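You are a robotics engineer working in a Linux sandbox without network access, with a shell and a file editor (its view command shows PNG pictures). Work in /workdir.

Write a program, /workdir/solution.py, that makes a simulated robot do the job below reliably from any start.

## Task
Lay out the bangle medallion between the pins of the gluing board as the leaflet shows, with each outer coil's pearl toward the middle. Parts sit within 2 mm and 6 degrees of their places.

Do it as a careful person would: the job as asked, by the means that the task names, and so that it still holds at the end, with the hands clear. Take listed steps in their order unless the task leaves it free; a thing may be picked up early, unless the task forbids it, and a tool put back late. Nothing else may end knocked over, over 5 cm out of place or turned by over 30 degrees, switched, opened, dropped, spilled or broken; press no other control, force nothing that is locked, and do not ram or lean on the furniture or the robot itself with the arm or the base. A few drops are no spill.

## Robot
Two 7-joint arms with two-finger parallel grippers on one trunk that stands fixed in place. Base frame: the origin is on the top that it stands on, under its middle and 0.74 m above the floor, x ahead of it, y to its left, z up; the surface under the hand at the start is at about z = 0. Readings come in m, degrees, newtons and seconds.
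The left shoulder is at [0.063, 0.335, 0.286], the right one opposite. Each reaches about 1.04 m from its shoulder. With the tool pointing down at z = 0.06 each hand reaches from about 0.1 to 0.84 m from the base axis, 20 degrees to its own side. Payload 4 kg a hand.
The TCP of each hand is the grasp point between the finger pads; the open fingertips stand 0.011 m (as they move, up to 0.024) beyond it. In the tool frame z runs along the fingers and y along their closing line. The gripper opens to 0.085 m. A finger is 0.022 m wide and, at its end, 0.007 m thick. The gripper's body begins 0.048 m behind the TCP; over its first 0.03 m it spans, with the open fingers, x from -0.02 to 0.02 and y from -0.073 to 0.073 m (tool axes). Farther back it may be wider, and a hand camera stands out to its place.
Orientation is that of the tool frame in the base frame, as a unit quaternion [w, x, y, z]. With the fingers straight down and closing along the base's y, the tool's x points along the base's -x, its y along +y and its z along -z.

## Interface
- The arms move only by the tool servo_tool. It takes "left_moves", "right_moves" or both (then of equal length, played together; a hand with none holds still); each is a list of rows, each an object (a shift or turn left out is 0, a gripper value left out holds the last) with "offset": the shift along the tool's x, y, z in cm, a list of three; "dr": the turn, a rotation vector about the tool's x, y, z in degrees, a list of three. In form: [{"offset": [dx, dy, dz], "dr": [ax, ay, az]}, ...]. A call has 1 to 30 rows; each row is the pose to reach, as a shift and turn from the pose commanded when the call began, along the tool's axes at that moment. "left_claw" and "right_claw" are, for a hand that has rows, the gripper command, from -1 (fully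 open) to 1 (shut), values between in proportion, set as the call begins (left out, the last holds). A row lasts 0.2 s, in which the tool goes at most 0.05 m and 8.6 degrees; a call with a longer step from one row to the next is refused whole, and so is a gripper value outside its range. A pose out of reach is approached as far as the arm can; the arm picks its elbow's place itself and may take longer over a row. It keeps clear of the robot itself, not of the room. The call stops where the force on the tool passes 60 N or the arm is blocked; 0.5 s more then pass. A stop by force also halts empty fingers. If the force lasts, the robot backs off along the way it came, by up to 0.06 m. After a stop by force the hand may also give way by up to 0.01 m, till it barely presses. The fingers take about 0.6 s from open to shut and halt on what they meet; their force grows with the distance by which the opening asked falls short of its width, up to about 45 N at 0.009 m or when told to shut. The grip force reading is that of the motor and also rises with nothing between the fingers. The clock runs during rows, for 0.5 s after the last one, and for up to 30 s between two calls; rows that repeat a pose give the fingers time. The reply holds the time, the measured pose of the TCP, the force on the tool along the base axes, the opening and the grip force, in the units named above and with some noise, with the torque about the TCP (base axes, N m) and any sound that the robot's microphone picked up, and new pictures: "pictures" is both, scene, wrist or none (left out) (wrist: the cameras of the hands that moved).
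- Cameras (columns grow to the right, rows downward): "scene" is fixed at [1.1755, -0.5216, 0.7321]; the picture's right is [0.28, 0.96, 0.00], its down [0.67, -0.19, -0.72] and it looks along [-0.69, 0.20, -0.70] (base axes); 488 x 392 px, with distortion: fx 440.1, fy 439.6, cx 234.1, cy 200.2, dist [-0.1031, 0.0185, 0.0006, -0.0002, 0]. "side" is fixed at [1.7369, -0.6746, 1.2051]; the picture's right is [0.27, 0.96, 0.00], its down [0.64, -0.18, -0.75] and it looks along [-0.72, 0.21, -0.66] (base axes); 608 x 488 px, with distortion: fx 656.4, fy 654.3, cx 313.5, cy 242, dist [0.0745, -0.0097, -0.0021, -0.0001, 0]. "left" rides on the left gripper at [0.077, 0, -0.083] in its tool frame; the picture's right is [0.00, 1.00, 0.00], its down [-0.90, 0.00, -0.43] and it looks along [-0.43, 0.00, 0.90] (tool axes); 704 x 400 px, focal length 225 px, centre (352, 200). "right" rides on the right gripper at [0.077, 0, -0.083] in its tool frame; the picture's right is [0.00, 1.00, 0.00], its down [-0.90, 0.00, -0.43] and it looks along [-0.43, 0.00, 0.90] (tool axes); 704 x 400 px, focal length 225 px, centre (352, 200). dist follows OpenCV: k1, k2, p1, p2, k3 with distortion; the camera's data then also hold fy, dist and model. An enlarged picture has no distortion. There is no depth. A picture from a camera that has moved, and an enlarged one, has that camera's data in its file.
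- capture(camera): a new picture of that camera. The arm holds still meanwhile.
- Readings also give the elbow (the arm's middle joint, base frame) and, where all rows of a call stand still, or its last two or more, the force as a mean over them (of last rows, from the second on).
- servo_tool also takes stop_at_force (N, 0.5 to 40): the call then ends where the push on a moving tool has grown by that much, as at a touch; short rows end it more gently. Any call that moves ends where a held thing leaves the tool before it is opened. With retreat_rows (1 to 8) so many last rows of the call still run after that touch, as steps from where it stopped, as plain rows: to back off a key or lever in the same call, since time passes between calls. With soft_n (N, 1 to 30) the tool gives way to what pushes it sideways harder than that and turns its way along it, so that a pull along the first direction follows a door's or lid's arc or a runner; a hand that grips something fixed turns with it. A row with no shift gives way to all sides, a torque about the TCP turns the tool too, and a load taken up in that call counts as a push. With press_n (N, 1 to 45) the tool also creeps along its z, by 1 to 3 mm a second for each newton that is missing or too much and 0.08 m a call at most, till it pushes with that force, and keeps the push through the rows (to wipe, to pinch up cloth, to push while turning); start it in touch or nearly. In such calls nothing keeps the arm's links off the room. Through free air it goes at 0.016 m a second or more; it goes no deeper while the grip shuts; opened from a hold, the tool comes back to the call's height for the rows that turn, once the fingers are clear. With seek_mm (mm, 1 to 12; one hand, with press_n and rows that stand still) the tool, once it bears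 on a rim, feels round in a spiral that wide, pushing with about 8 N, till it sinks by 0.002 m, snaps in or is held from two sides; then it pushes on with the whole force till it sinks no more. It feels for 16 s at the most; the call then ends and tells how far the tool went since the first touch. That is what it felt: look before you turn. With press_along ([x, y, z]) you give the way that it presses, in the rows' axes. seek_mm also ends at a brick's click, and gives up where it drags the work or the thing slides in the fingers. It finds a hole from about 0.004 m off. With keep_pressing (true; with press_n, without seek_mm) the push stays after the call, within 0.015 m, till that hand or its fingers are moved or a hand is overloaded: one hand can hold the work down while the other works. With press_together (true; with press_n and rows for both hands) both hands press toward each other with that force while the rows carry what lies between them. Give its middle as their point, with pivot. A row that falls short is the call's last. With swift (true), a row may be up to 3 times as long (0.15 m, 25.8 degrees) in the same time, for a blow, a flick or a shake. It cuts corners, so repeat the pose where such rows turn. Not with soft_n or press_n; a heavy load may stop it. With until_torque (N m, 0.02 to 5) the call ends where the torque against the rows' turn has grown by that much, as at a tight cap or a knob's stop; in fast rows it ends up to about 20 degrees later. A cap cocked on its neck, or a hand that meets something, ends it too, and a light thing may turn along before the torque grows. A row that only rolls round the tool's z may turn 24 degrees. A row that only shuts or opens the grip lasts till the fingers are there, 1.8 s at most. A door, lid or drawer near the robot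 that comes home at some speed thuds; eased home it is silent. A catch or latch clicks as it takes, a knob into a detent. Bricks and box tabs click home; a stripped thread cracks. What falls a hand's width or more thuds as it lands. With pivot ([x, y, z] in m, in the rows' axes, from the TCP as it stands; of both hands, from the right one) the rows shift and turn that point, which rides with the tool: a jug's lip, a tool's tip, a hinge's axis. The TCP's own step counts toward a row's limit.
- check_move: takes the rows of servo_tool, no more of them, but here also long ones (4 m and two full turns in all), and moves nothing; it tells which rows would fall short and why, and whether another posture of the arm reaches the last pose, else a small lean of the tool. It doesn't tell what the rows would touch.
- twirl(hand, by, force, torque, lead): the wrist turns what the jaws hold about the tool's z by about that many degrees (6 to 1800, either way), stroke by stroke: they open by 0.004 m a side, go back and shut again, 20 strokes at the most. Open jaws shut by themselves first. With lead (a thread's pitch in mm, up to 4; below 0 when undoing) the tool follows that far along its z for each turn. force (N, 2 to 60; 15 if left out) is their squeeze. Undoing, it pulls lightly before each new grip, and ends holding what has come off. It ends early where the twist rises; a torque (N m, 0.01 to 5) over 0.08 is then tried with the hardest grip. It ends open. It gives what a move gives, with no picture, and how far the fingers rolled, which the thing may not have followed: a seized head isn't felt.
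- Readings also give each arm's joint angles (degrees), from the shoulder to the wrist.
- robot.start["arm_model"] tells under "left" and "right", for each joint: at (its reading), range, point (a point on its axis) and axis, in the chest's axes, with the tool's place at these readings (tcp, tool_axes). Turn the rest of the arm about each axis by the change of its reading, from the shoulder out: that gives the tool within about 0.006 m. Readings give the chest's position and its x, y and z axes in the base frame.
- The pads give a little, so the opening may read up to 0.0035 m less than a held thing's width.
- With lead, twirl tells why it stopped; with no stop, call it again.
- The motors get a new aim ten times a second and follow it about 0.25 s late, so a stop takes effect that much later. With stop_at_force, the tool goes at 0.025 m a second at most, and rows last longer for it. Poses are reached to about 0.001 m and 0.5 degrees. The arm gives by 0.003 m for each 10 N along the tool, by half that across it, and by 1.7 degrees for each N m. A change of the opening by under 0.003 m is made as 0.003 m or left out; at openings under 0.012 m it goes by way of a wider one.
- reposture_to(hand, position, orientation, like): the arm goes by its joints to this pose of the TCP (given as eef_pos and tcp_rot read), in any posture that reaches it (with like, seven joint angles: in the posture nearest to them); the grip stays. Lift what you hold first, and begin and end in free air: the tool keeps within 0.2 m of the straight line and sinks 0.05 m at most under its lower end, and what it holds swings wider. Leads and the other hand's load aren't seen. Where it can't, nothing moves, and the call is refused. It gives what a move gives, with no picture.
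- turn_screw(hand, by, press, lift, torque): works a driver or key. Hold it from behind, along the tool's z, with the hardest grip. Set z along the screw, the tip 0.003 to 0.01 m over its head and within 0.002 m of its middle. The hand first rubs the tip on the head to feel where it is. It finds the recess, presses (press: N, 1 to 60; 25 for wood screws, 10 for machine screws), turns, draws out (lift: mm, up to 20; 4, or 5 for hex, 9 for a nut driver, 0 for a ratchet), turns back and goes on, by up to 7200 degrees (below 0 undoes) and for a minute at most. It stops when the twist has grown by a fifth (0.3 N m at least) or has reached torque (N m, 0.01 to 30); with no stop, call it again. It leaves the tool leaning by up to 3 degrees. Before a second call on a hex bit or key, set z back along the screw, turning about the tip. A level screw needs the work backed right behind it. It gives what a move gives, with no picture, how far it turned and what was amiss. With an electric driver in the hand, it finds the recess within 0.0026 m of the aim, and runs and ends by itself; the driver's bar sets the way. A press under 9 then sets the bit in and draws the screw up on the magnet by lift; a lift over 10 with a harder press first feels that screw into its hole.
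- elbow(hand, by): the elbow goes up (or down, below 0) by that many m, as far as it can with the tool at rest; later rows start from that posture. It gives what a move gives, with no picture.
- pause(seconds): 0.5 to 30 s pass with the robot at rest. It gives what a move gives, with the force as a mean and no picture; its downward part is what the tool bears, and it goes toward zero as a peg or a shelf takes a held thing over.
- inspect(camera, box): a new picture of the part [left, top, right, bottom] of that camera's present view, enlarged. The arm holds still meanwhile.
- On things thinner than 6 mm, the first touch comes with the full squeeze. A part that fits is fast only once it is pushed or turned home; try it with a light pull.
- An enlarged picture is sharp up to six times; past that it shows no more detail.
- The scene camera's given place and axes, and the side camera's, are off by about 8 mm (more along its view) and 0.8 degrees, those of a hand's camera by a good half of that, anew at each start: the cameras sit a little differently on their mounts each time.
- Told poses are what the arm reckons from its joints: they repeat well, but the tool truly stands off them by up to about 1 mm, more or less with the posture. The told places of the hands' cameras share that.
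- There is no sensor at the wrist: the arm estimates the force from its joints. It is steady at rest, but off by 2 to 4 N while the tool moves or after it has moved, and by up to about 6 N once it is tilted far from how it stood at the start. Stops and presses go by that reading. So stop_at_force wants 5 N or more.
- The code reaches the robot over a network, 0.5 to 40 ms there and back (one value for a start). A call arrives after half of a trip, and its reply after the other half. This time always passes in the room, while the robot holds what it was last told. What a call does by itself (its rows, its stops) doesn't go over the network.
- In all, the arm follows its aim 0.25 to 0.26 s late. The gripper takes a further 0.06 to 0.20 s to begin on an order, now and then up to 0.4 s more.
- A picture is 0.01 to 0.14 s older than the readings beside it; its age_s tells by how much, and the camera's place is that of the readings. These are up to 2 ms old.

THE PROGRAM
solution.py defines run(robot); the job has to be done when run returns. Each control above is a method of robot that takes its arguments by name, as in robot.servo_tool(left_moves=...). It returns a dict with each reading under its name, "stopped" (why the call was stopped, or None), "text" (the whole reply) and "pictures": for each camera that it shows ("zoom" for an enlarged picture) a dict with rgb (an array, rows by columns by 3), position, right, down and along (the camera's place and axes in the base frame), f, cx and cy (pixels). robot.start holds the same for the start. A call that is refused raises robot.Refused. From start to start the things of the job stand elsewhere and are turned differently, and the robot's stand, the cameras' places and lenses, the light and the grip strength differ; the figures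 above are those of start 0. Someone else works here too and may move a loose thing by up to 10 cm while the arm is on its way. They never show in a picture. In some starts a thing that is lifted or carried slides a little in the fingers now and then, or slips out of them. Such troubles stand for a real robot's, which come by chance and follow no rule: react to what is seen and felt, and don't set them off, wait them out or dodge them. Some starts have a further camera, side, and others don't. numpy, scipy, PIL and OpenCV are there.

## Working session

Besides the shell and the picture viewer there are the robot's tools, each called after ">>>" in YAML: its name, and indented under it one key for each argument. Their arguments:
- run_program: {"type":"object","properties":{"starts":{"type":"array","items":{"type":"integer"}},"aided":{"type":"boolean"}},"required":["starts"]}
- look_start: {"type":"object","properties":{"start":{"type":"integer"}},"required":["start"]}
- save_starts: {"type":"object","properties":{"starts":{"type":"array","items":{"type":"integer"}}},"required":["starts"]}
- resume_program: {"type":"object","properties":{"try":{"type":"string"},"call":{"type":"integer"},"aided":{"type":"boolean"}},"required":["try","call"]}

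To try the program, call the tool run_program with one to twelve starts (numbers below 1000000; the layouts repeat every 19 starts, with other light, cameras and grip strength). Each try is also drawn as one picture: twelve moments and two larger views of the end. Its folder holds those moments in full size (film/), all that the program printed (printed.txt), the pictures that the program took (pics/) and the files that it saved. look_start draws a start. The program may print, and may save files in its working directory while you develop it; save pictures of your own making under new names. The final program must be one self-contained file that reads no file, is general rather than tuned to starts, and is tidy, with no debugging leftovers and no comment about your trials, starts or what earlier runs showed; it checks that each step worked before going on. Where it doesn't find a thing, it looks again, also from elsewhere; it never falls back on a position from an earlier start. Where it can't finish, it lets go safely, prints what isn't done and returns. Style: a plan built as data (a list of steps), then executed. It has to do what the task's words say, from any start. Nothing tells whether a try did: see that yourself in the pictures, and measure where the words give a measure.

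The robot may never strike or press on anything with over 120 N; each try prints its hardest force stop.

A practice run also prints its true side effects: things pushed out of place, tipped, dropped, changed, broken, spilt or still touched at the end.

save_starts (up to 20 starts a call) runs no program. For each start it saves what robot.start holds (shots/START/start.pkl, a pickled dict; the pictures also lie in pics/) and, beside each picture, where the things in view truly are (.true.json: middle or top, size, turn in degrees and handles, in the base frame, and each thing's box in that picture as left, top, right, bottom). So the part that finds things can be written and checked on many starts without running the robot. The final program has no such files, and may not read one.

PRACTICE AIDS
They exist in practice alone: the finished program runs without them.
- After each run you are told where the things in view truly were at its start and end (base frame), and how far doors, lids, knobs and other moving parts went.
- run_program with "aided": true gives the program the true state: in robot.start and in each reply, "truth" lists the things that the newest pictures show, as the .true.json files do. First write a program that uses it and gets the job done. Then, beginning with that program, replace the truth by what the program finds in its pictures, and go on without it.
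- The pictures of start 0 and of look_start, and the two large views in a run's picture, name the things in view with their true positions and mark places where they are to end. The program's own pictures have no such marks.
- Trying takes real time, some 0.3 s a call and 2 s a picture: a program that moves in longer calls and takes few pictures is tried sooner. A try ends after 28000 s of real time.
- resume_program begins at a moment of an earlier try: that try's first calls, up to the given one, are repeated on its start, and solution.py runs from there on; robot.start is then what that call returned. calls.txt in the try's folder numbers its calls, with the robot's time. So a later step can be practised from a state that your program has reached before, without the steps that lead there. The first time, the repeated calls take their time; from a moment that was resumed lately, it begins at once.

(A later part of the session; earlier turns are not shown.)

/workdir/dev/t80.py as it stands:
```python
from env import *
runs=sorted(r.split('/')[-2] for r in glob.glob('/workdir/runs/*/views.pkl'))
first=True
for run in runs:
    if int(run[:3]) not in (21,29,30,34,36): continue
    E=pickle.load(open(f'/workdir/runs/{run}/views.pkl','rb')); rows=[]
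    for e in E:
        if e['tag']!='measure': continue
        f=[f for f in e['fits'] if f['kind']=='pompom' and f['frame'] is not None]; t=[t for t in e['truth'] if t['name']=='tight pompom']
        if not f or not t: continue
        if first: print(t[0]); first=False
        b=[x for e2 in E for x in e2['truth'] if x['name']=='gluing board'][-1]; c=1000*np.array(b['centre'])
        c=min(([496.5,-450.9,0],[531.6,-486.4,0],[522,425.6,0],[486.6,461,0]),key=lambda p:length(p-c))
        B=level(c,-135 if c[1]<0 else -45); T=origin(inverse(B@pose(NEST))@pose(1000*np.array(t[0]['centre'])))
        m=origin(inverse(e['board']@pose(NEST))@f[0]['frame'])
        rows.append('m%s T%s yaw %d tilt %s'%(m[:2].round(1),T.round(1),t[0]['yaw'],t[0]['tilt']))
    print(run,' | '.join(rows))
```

View /workdir/dev/b1.png

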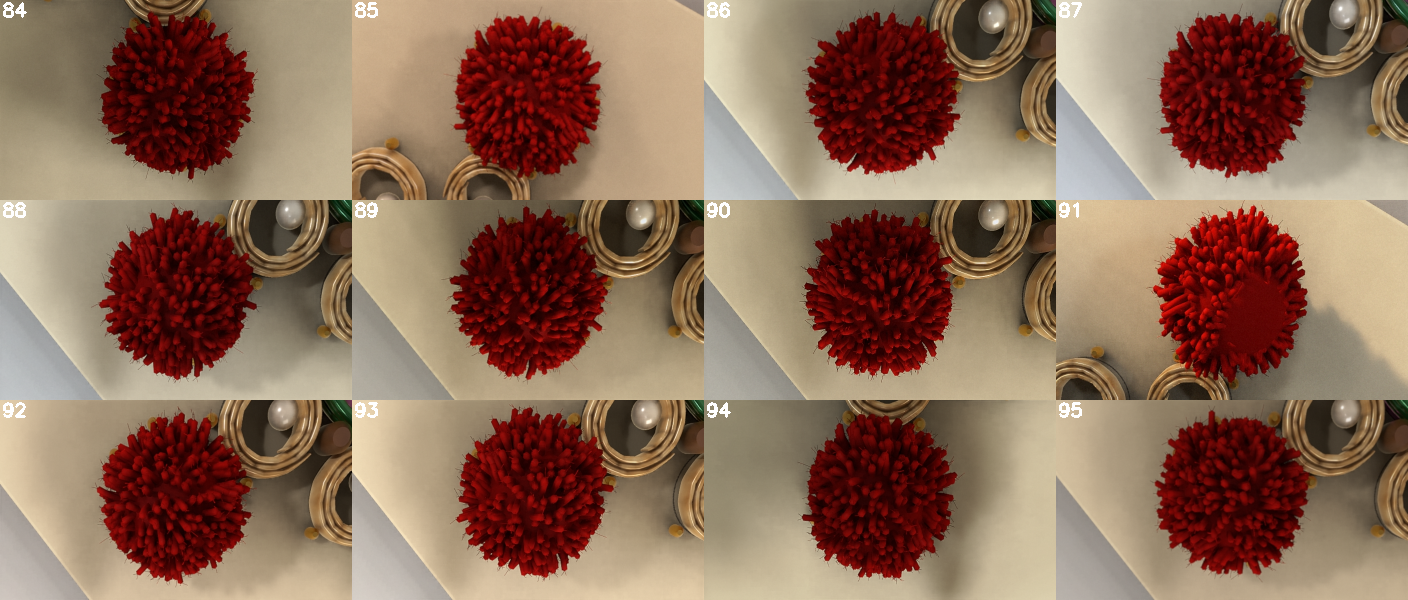

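View /workdir/dev/a.png

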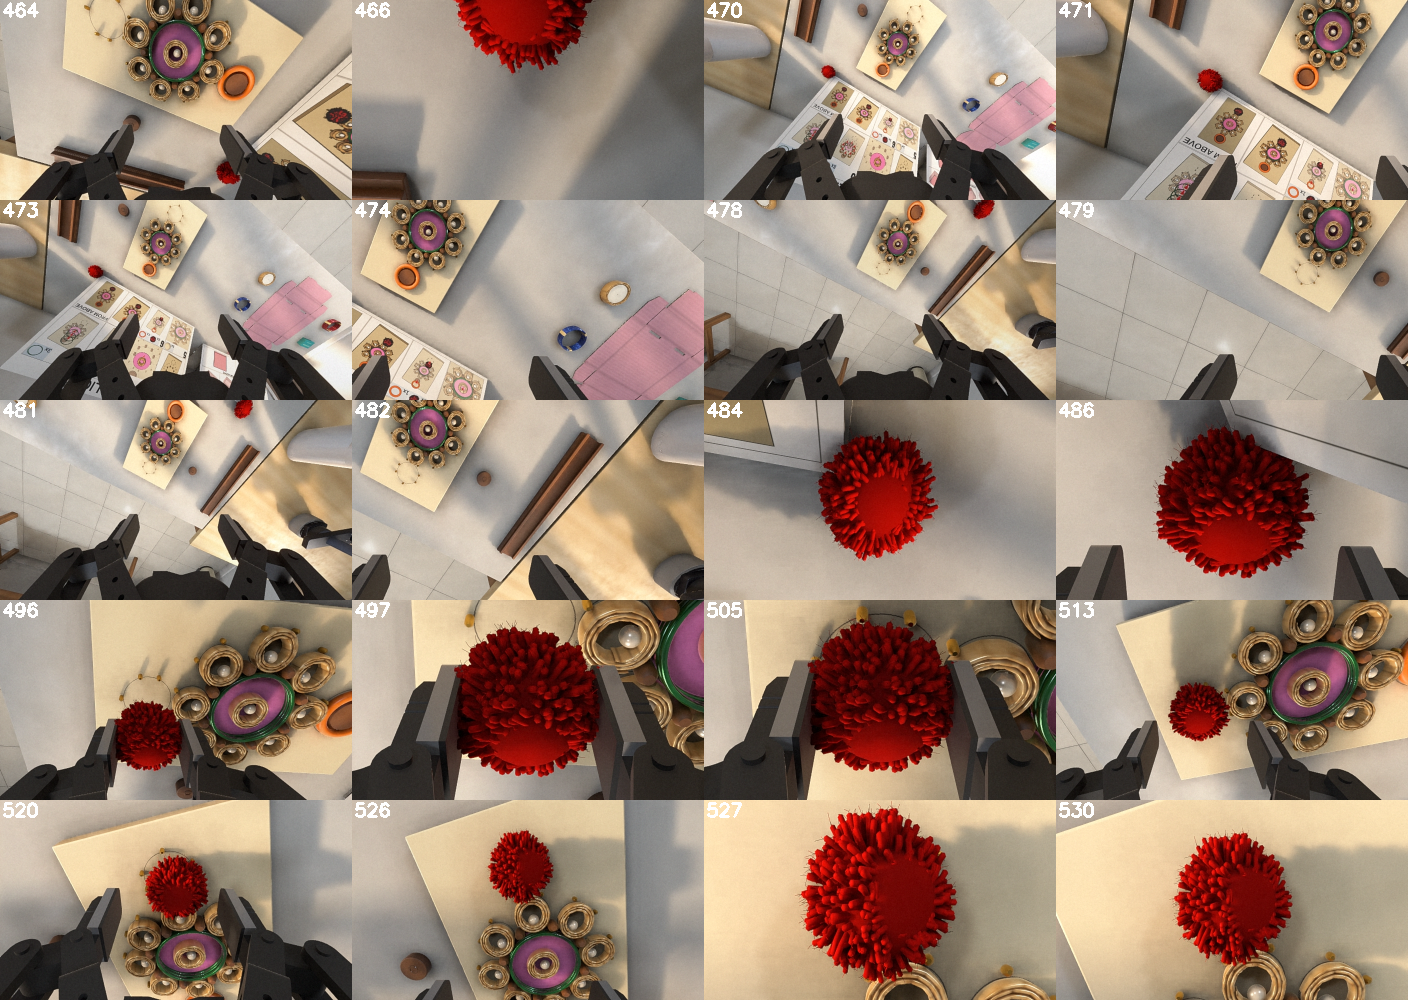

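```bash
cd /workdir/dev; python3 t80.py 2>&1 | cut -c1-260 | head -70; sed -n 255,300p ../src/80_job.py
```

```text
021_start0 
021_start17 
021_start20 
021_start22 
021_start3 
021_start5 
021_start6 
021_start9 
{'name': 'tight pompom', 'centre': [0.559, -0.391, 0.035], 'size': [0.04, 0.038, 0.034], 'yaw': -31.0, 'tilt': 0, 'foot_top_z': [0.018, 0.052]}
029_start0 m[-2.1  2.3] T[-0.9  1.8 35. ] yaw -31 tilt 0 | m[-0.9  2.1] T[-0.9  1.8 35. ] yaw -31 tilt 0 | m[-1.2  0.5] T[ 0.5  0.4 35. ] yaw -29 tilt 0 | m[0.7 0.2] T[ 0.5  0.4 35. ] yaw -29 tilt 0
029_start22 m[-0.2 -0. ] T[ 0.5  0.4 35. ] yaw -180 tilt 0 | m[ 0.9 -0. ] T[ 0.5  0.4 35. ] yaw -180 tilt 0
029_start41 m[-0.2  0.2] T[ 0.5  0.4 35. ] yaw 180 tilt 0 | m[0.2 0.4] T[ 0.5  0.4 35. ] yaw 180 tilt 0
029_start43 m[ 0.4 -0.8] T[-0.2 -0.4 35. ] yaw -44 tilt 0 | m[-0.1 -0.5] T[-0.2 -0.4 35. ] yaw -44 tilt 0
029_start46 m[-0.1  1.8] T[-0.4  1.7 35. ] yaw 96 tilt 0 | m[-0.1  1.3] T[-0.4  1.7 35. ] yaw 96 tilt 0
029_start48 m[-0.6  0.1] T[-0.2 -0.3 35. ] yaw 102 tilt 0 | m[0. 0.] T[-0.2 -0.3 35. ] yaw 102 tilt 0
029_start52 
029_start56 m[0.1 0.7] T[-1.1  1.  35. ] yaw 79 tilt 0 | m[0.1 0.8] T[-1.1  1.  35. ] yaw 79 tilt 0
030_start39 m[-0.2 -0.5] T[-0.2 -0.3 35. ] yaw -78 tilt 0 | m[ 0.6 -0.8] T[-0.2 -0.3 35. ] yaw -78 tilt 0
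030_start40 m[0. 0.] T[ 0.5  0.4 35. ] yaw -172 tilt 0 | m[0.6 0.2] T[ 0.5  0.4 35. ] yaw -172 tilt 0
030_start42 m[-0.9  0.2] T[-0.2 -0.3 35. ] yaw 105 tilt 0 | m[-0.3  0.3] T[-0.2 -0.3 35. ] yaw 105 tilt 0
030_start44 m[-0.2  1. ] T[-0.5  0.7 35. ] yaw 122 tilt 0 | m[0.1 0.8] T[-0.5  0.7 35. ] yaw 122 tilt 0 | m[0.3 0.6] T[-0.5  0.7 35. ] yaw 122 tilt 0
030_start45 m[-0.7  0.2] T[-0.9  0.4 35. ] yaw -14 tilt 0 | m[ 0.3 -0.1] T[-0.9  0.4 35. ] yaw -14 tilt 0
030_start47 m[-0.5  0.1] T[-0.2 -0.3 35. ] yaw 135 tilt 0 | m[0.2 0. ] T[-0.2 -0.3 35. ] yaw 135 tilt 0
030_start49 m[-2.3  1.3] T[-1.7  1.1 35. ] yaw -12 tilt 0 | m[-0.6  1.4] T[-1.7  1.1 35. ] yaw -12 tilt 0 | m[-0.4  1.4] T[-1.7  1.1 35. ] yaw -12 tilt 0
030_start50 m[-1.6 -0.6] T[-0.9 -1.  35. ] yaw 148 tilt 0 | m[-0.6 -0.7] T[-0.9 -1.  35. ] yaw 148 tilt 0
030_start51 m[-0.5  0.8] T[ 0.5  0.4 35. ] yaw 134 tilt 0 | m[-0.   0.5] T[ 0.5  0.4 35. ] yaw 134 tilt 0
030_start52 m[-1.6  0. ] T[ 0.5  0.4 35. ] yaw 174 tilt 0 | m[-0.1 -0.2] T[ 0.5  0.4 35. ] yaw 174 tilt 0
030_start53 m[ 0.2 -0.2] T[ 0.5 -1.  35. ] yaw -114 tilt 0 | m[ 0.7 -0.4] T[ 0.5 -1.  35. ] yaw -114 tilt 0
030_start54 m[0.3 0.1] T[ 0.5  0.4 35. ] yaw 27 tilt 0 | m[1.1 0.2] T[ 0.5  0.4 35. ] yaw 27 tilt 0
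034_start0 m[0.  0.2] T[ 1.2  1.1 35. ] yaw -44 tilt 0 | m[-0.   0.2] T[ 1.2  1.1 35. ] yaw -44 tilt 0
034_start2 m[-0.9 -0.7] T[-0.2 -0.3 35. ] yaw -170 tilt 0 | m[-0.6 -0.4] T[-0.2 -0.3 35. ] yaw -170 tilt 0
034_start47 m[-0.3 -0.1] T[-0.2 -0.3 35. ] yaw 134 tilt 0 | m[-0.2 -0.2] T[-0.2 -0.3 35. ] yaw 134 tilt 0
034_start52 m[-0.9  1.5] T[-0.2  1.1 35. ] yaw 173 tilt 0 | m[-0.9  1.4] T[-0.2  1.1 35. ] yaw 173 tilt 0 | m[ 0.4 -0.2] T[ 1.2 -0.3 35. ] yaw 174 tilt 0 | m[ 0.3 -0.4] T[ 1.2 -0.3 35. ] yaw 174 tilt 0
034_start61 m[0.8 0.9] T[ 1.2  1.1 35. ] yaw 88 tilt 0 | m[1.3 1.2] T[ 1.2  1.1 35. ] yaw 88 tilt 0
034_start62 m[-0.2 -0.2] T[-0.9  0.3 35. ] yaw -43 tilt 0 | m[-0.3 -0.3] T[-0.9  0.3 35. ] yaw -43 tilt 0 | m[-0.3  0.1] T[-0.9  0.3 35. ] yaw -43 tilt 0
034_start63 m[-1.   0.5] T[-0.5  0.7 35. ] yaw 137 tilt 0 | m[-0.6  0.6] T[-0.5  0.7 35. ] yaw 137 tilt 0
034_start65 m[-0.1  0.6] T[-0.4  0.3 35. ] yaw 94 tilt 0 | m[-0.4  0.3] T[-0.4  0.3 35. ] yaw 94 tilt 0
036_start76 m[ 0.4 -0.2] T[-0.2 -0.3 35. ] yaw -42 tilt 0 | m[ 0.8 -0. ] T[-0.2 -0.3 35. ] yaw -42 tilt 0
036_start79 m[ 0.7 -2. ] T[ 0.5 -1.  35. ] yaw 174 tilt 0 | m[ 0.4 -1.4] T[ 0.5 -1.  35. ] yaw 174 tilt 0 | m[-1.9 -0.2] T[-0.2 -0.3 35. ] yaw 174 tilt 0 | m[-1.  -0.5] T[-0.2 -0.3 35. ] yaw 174 tilt 0 | m[-1.1 -0.6] T[-0.2 -0.3 35. ] yaw 174 tilt 0
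036_start81 m[ 0.6 -1.5] T[ 0.5 -1.1 35. ] yaw -52 tilt 0 | m[ 0.6 -1.5] T[ 0.5 -1.1 35. ] yaw -52 tilt 0 | m[0.5 0.6] T[ 0.5  0.3 35. ] yaw -52 tilt 0 | m[0.2 0. ] T[ 0.5  0.3 35. ] yaw -52 tilt 0
036_start82 m[-0.4 -1.4] T[-0.5 -2.1 35. ] yaw 153 tilt 0 | m[-0.3 -1.3] T[-0.5 -2.1 35. ] yaw 153 tilt 0 | m[-0.1 -0.6] T[ 0.2 -1.4 35. ] yaw 154 tilt 0 | m[ 0.3 -1.4] T[ 0.2 -1.4 35. ] yaw 154 tilt 0
                if not len(batch) or cost[batch[0]] >= least:
                    break
                lack = np.maximum(0.5 - close.gap(tools[batch], skin), 0)
                cost[batch] += np.where(lack > part.kind.graze, np.inf, 10 * lack)
                for relief, penalty in ((near, 5), (wide, 3)):
                    cost[batch] += np.where(relief.gap(tools[batch], skin) < 0.5, penalty, 0)
                for index in batch[cost[batch] < least]:
                    held = inverse(tools[index]) @ part.frame
                    total = cost[index] + self.releases(step, held, (close, near))[1].min()
                    if total < least:
                        least, best = total, (tools[index], width + room)
        if best is None:
            self.awkward.append(part.frame)
            raise Setback("the fingers can't get at it")
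        return best

    def choose_release(self, step):
        tools, cost = self.releases(step, self.held.frame, [self.relief(margin) for margin in MARGINS[:2]])
        cost = cost + np.abs(self.arm.twist_of(tools) - self.arm.twist_of(self.arm.tool)) / 60
        if np.isinf(cost.min()):
            raise Setback("it can't be set down as it is held")
        return tools[cost.argmin()]

    # ------------------------------------------------------------ one step

    def make_out(self, view, kind, near, doubt):
        """A loose part of this kind near a frame, at whatever height and lean it lies; or None."""
        guesses = [level([*origin(near)[:2], height]) for height in kind.levels]
        guesses = [near] + [guess for guess in guesses if self.may_lie(guess)]
        if kind is COIL:
            guesses += list(guesses[-1] @ TUMBLES)
        fits, new = [], []
        for found in filter(None, (locate(view, kind, guess, doubt) for guess in guesses)):
            fits.append(found)
            new.append(self.is_new(kind, found.frame))
            if new[-1] and found.share > 0.93:
                break
        best = [found for found, is_new in zip(fits, new) if is_new and all(
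            other.count <= found.count or apart(other.frame, found.frame) > 12 for other in fits)]
        return Part(kind, best_fit(best).frame, traced=True) if best else None

    def leads(self, step):
        """Places to seek the step's part: where it fell or was last seen, then those that a new survey shows."""
        def preference(part):
            return self.refusals(part), not part.traced, apart(part.frame, self.board @ step.seat)
```

```bash
cd /workdir; cat src/50_arm.py src/10_geometry.py
```

```text
# ---------------------------------------------------------------- the arm

WIDEST = 85.0
PAD_HALF = 11.0
LENS = np.array([77.0, 0, -83])      # the camera's place in the tool frame
WRIST = np.array([0, 0, -309.5])
WRIST_RANGE = (251.0, 722.0)         # from the shoulder
TWIST_RANGE = (30.0, 322.0)          # heading less the arm's bearing; the last joint's stops lie outside it
ELBOW_ROOM = 90.0                    # how far the elbow may stand beside the arm's upright plane
PICTURE = np.array([704, 400])
LOOK_HEIGHT = 330.0                  # above all that stands on the table
SQUEEZES = (3.0, 6.5)                # how far the opening asked falls short of a width: at first, and for a weak grip


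def tool_pose(position, heading, tilt=0.0):
    """Fingers down and the camera looking toward the heading; a tilt above 0 swings the fingers that way."""
    return level(position, heading) @ about(Y, 180 - np.asarray(tilt, float))


def heading_of(tool):
    return bearing(tool[..., :2, 1]) - 90


def fingertip(opening):
    """How far the fingertips stand beyond the TCP; they swing on links 57 mm long."""
    return np.sqrt(57.15 ** 2 - (opening / 2 - 5.3) ** 2) - 32.4


class Arm:
    def __init__(self, robot, side):
        self.robot, self.side, self.reply = robot, side, robot.start
        self.creep = []         # the camera's told places since that reply; they show how the arm has crept
        shoulder = np.array(robot.start["arm_model"][side]["point"][1])
        self.shoulder = 1000 * (shoulder + robot.start["chest position"])
        self.mount, self.cast = np.eye(4), 0.0
        self.aim = self.tool    # the commanded pose, drawn a little toward the measured one after each move
        self.trail = []         # the last poses that the tool has passed
        self.home = None        # the reply at an easy posture high over the board
        self.squeeze = SQUEEZES[0]

    def reading(self, name):
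        return np.array(self.reply[f"{self.side}_{name}"], float)

    @property
    def tool(self):
        turn = Rotation.from_quat(np.roll(self.reading("tcp_rot"), -1)).as_rotvec(degrees=True)
        return pose(1000 * self.reading("eef_pos") + (self.creep[-1] - self.creep[0] if self.creep else 0), turn)

    @property
    def opening(self):
        return 1000 * float(self.reading("opening"))

    @property
    def holds(self):
        return self.reading("gripper_force") > 2

    def wrist_of(self, tool):
        return origin(tool @ pose(WRIST)) - self.shoulder

    def twist_of(self, tool):
        return (heading_of(tool) - bearing(self.wrist_of(tool))) % 360

    def spans(self, tool):
        wrist = self.wrist_of(tool)
        return (length(wrist) > WRIST_RANGE[0]) & (length(wrist) < WRIST_RANGE[1]) & (length(wrist[..., :2]) > 200)

    def strain(self, tool):
        """How awkward the poses are for the arm; infinite for those out of its reach."""
        twist, stretch = self.twist_of(tool), length(self.wrist_of(tool))
        cost = (((twist - 180) / 110) ** 6 + (lean_of(tool) / 12) ** 2
                + np.maximum(WRIST_RANGE[0] + 37 - stretch, 0) / 6 + np.maximum(stretch - WRIST_RANGE[1] + 30, 0) / 6)
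        return np.where(self.spans(tool) & (twist > TWIST_RANGE[0]) & (twist < TWIST_RANGE[1]), cost, np.inf)

    def path(self, start, goal, pace):
        """Poses in a line from start to goal, turning the way round that the last joint allows."""
        swing = self.twist_of(goal) - self.twist_of(start) + wrapped(
            bearing(self.wrist_of(goal)) - bearing(self.wrist_of(start)))
        leans = [inverse(level(origin(end), heading_of(end))) @ end for end in (start, goal)]
        shift, bend = origin(goal - start), turn_of(inverse(leans[0]) @ leans[1])
        count = int(max(length(shift) / pace, (abs(swing) + length(bend)) / 8)) + 1
        share = np.arange(1, count + 1) / count
        return (level(origin(start) + np.outer(share, shift), heading_of(start) + share * swing)
                @ leans[0] @ pose(turn=np.outer(share, bend)))

    def rows(self, poses):
        steps = inverse(self.aim) @ poses
        return {f"{self.side}_moves": [{"offset": (offset / 10).tolist(), "dr": turn.tolist()}
                                       for offset, turn in zip(origin(steps), turn_of(steps))]}

    def follow(self, poses, opening=None, **options):
        """Run through the poses; False if something stopped the arm."""
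        if opening is not None:
            options[f"{self.side}_claw"] = float(np.clip(1 - 2 * opening / WIDEST, -1, 1))
        for part in np.array_split(poses, len(poses) // 24 + 1):
            self.reply, self.creep = self.robot.servo_tool(**self.rows(part), **options), []
            passed = part[:length(origin(part - self.tool)).argmin() + 1]
            self.trail = [*self.trail, *passed][-5:]
            error = inverse(part[-1]) @ self.tool
            if self.reply["stopped"] or length(origin(error)) > 6:
                self.aim = self.tool
                return False
            self.aim = part[-1] @ pose(0.35 * origin(error), 0.35 * turn_of(error))
        return True

    def move(self, goal, pace=40.0, **options):
        if not self.follow(self.path(self.aim, goal, pace), **options):
            raise Setback(f"the arm stopped short ({self.reply['stopped'] or 'out of reach'})")

    def sweep(self, goal, pace=40.0, **options):
        """Move through free air in stages. A turn of the hand swings the elbow out toward the walls: raise it again."""
        poses = self.path(self.aim, goal, pace)
        for stage in np.array_split(poses, len(poses) // 13 + 1):
            self.move(stage[-1], pace, **options)
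            elbow = 1000 * self.reading("elbow") - self.shoulder
            if abs(elbow @ toward(bearing(self.wrist_of(self.tool)) + 90)) > ELBOW_ROOM:
                self.reply = self.robot.elbow(hand=self.side, by=0.15)

    def lift(self, height):
        if origin(self.tool)[2] < height - 2:
            self.move(raised(self.tool, height - origin(self.tool)[2]), pace=15)

    def park(self):
        self.lift(LOOK_HEIGHT)
        out = (origin(self.tool) - self.shoulder) * [1, 1, 0]
        self.move(pose(290 * unit(out) - out) @ self.tool)

    def straighten(self):
        """If the wrist has bent over to its other side, where it can't turn as planned, go up and back to home."""
        if self.reading("joint angles")[5] > 0:
            return
        for _ in range(10):
            if origin(self.tool)[2] < LOOK_HEIGHT - 20:
                self.follow(self.path(self.aim, raised(self.aim, LOOK_HEIGHT - origin(self.aim)[2]), 15))
        self.lift(LOOK_HEIGHT - 20)
        place, turn, joints = (self.home[f"{self.side}_{name}"] for name in ("eef_pos", "tcp_rot", "joint angles"))
        self.reply = self.robot.reposture_to(hand=self.side, position=place, orientation=turn, like=joints)
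        self.creep = []
        self.aim = self.tool

    def lower(self, goal):
        """Go gently to a pose below; False if the hand met something on the way."""
        if origin(self.tool - goal)[2] > 20:
            self.move(raised(goal, 16), pace=15)
        if self.follow(self.path(self.aim, goal, 4), stop_at_force=7):
            self.settle(goal)
        return length(origin(self.tool - goal)) < 2

    def settle(self, goal):
        """Work off the small error that a move leaves, as long as nothing pushes back; whether the tool is near."""
        for _ in range(6):
            error = origin(self.tool - goal)
            if (length(error[:2]) < 0.45 and abs(error[2]) < 0.7) or length(self.reading("wrist_force")) > 7:
                break
            self.move(goal)
        return apart(self.tool, goal) < 0.8

    def set_opening(self, opening):
        self.follow(np.array([self.aim] * 4), opening)

    def grasp(self, width, force):
        """Shut the fingers on a thing of that width, and further if they press with less than that force."""
        self.set_opening(width - self.squeeze)
        if self.reading("gripper_force") < force:
            self.set_opening(width - SQUEEZES[1])
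            if self.holds:
                self.squeeze = SQUEEZES[1]

    def look(self, centre=None, radius=0.0):
        """A picture from the hand, enlarged to show a ball about the centre if one is given."""
        if centre is None:
            picture = self.robot.capture(camera=self.side)["pictures"][self.side]
        else:
            seen = origin(inverse(self.tool @ pose(LENS, -25.5 * Y) @ about(Z, 90) @ self.mount) @ pose(centre))
            scale = 224.6 / max(seen[2], 20)
            half = PICTURE / 2 / np.clip(PICTURE[1] / 2 / (scale * radius), 1, 6)
            middle = np.clip(PICTURE / 2 + scale * seen[:2], half, PICTURE - half)
            box = [int(round(edge)) for edge in (*(middle - half), *(middle + half))]
            picture = self.robot.inspect(camera=self.side, box=box)["pictures"]["zoom"]
        self.creep.append(1000 * np.array(picture["position"]))
        return View({**picture, "position": origin(self.tool @ pose(LENS)) / 1000}, self.mount, self.cast)

    def viewpoint(self, target, distance, heading, tilt=0.0, ahead=0.0):
        """The tool pose whose camera has the target at that distance, that many degrees ahead of the fingers' way."""
        sight = origin(about(Y, -np.asarray(ahead, float)) @ pose(np.multiply.outer(distance, Z)))
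        return tool_pose(target, heading, tilt) @ pose(-LENS - sight)


# ---------------------------------------------------------------- geometry

X, Y, Z = np.eye(3)
inverse = np.linalg.inv


def pose(position=(0, 0, 0), turn=(0, 0, 0)):
    """Poses from positions and rotation vectors; leading axes broadcast."""
    position, turn = np.broadcast_arrays(np.asarray(position, float), np.asarray(turn, float))
    result = np.zeros(position.shape[:-1] + (4, 4))
    rotation = Rotation.from_rotvec(np.radians(turn).reshape(-1, 3)).as_matrix()
    result[..., :3, :3] = rotation.reshape(position.shape + (3,))
    result[..., :3, 3] = position
    result[..., 3, 3] = 1
    return result


def about(axis, angle):
    return pose(turn=np.multiply.outer(angle, axis))


def level(position, yaw=0.0):
    return pose(position, np.multiply.outer(yaw, Z))


def raised(frame, height):
    return pose(np.multiply.outer(height, Z)) @ frame


def origin(frame):
    return frame[..., :3, 3]


def turn_of(frame):
    return Rotation.from_matrix(frame[..., :3, :3]).as_rotvec(degrees=True)


def yaw_of(frame):
    return bearing(frame[..., :2, 0])


def lean_of(frame):
    return np.degrees(np.arccos(np.clip(np.abs(frame[..., 2, 2]), 0, 1)))


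def apply(frame, points):
    return np.asarray(points, float) @ np.swapaxes(frame[..., :3, :3], -1, -2) + frame[..., None, :3, 3]


def bearing(vector):
    return np.degrees(np.arctan2(vector[..., 1], vector[..., 0]))


def toward(angle):
    angle = np.radians(angle)
    return np.stack([np.cos(angle), np.sin(angle), 0 * angle], -1)


def wrapped(angle):
    return (angle + 180) % 360 - 180


def length(vector):
    return np.linalg.norm(vector, axis=-1)


def unit(vector):
    return vector / length(vector)[..., None]


def apart(first, second):
    """Level distance between two poses."""
    return length(origin(first)[..., :2] - origin(second)[..., :2])


def lattice(*axes):
    return np.stack(np.meshgrid(*axes, indexing="ij"), -1).reshape(-1, len(axes)).astype(float)
```

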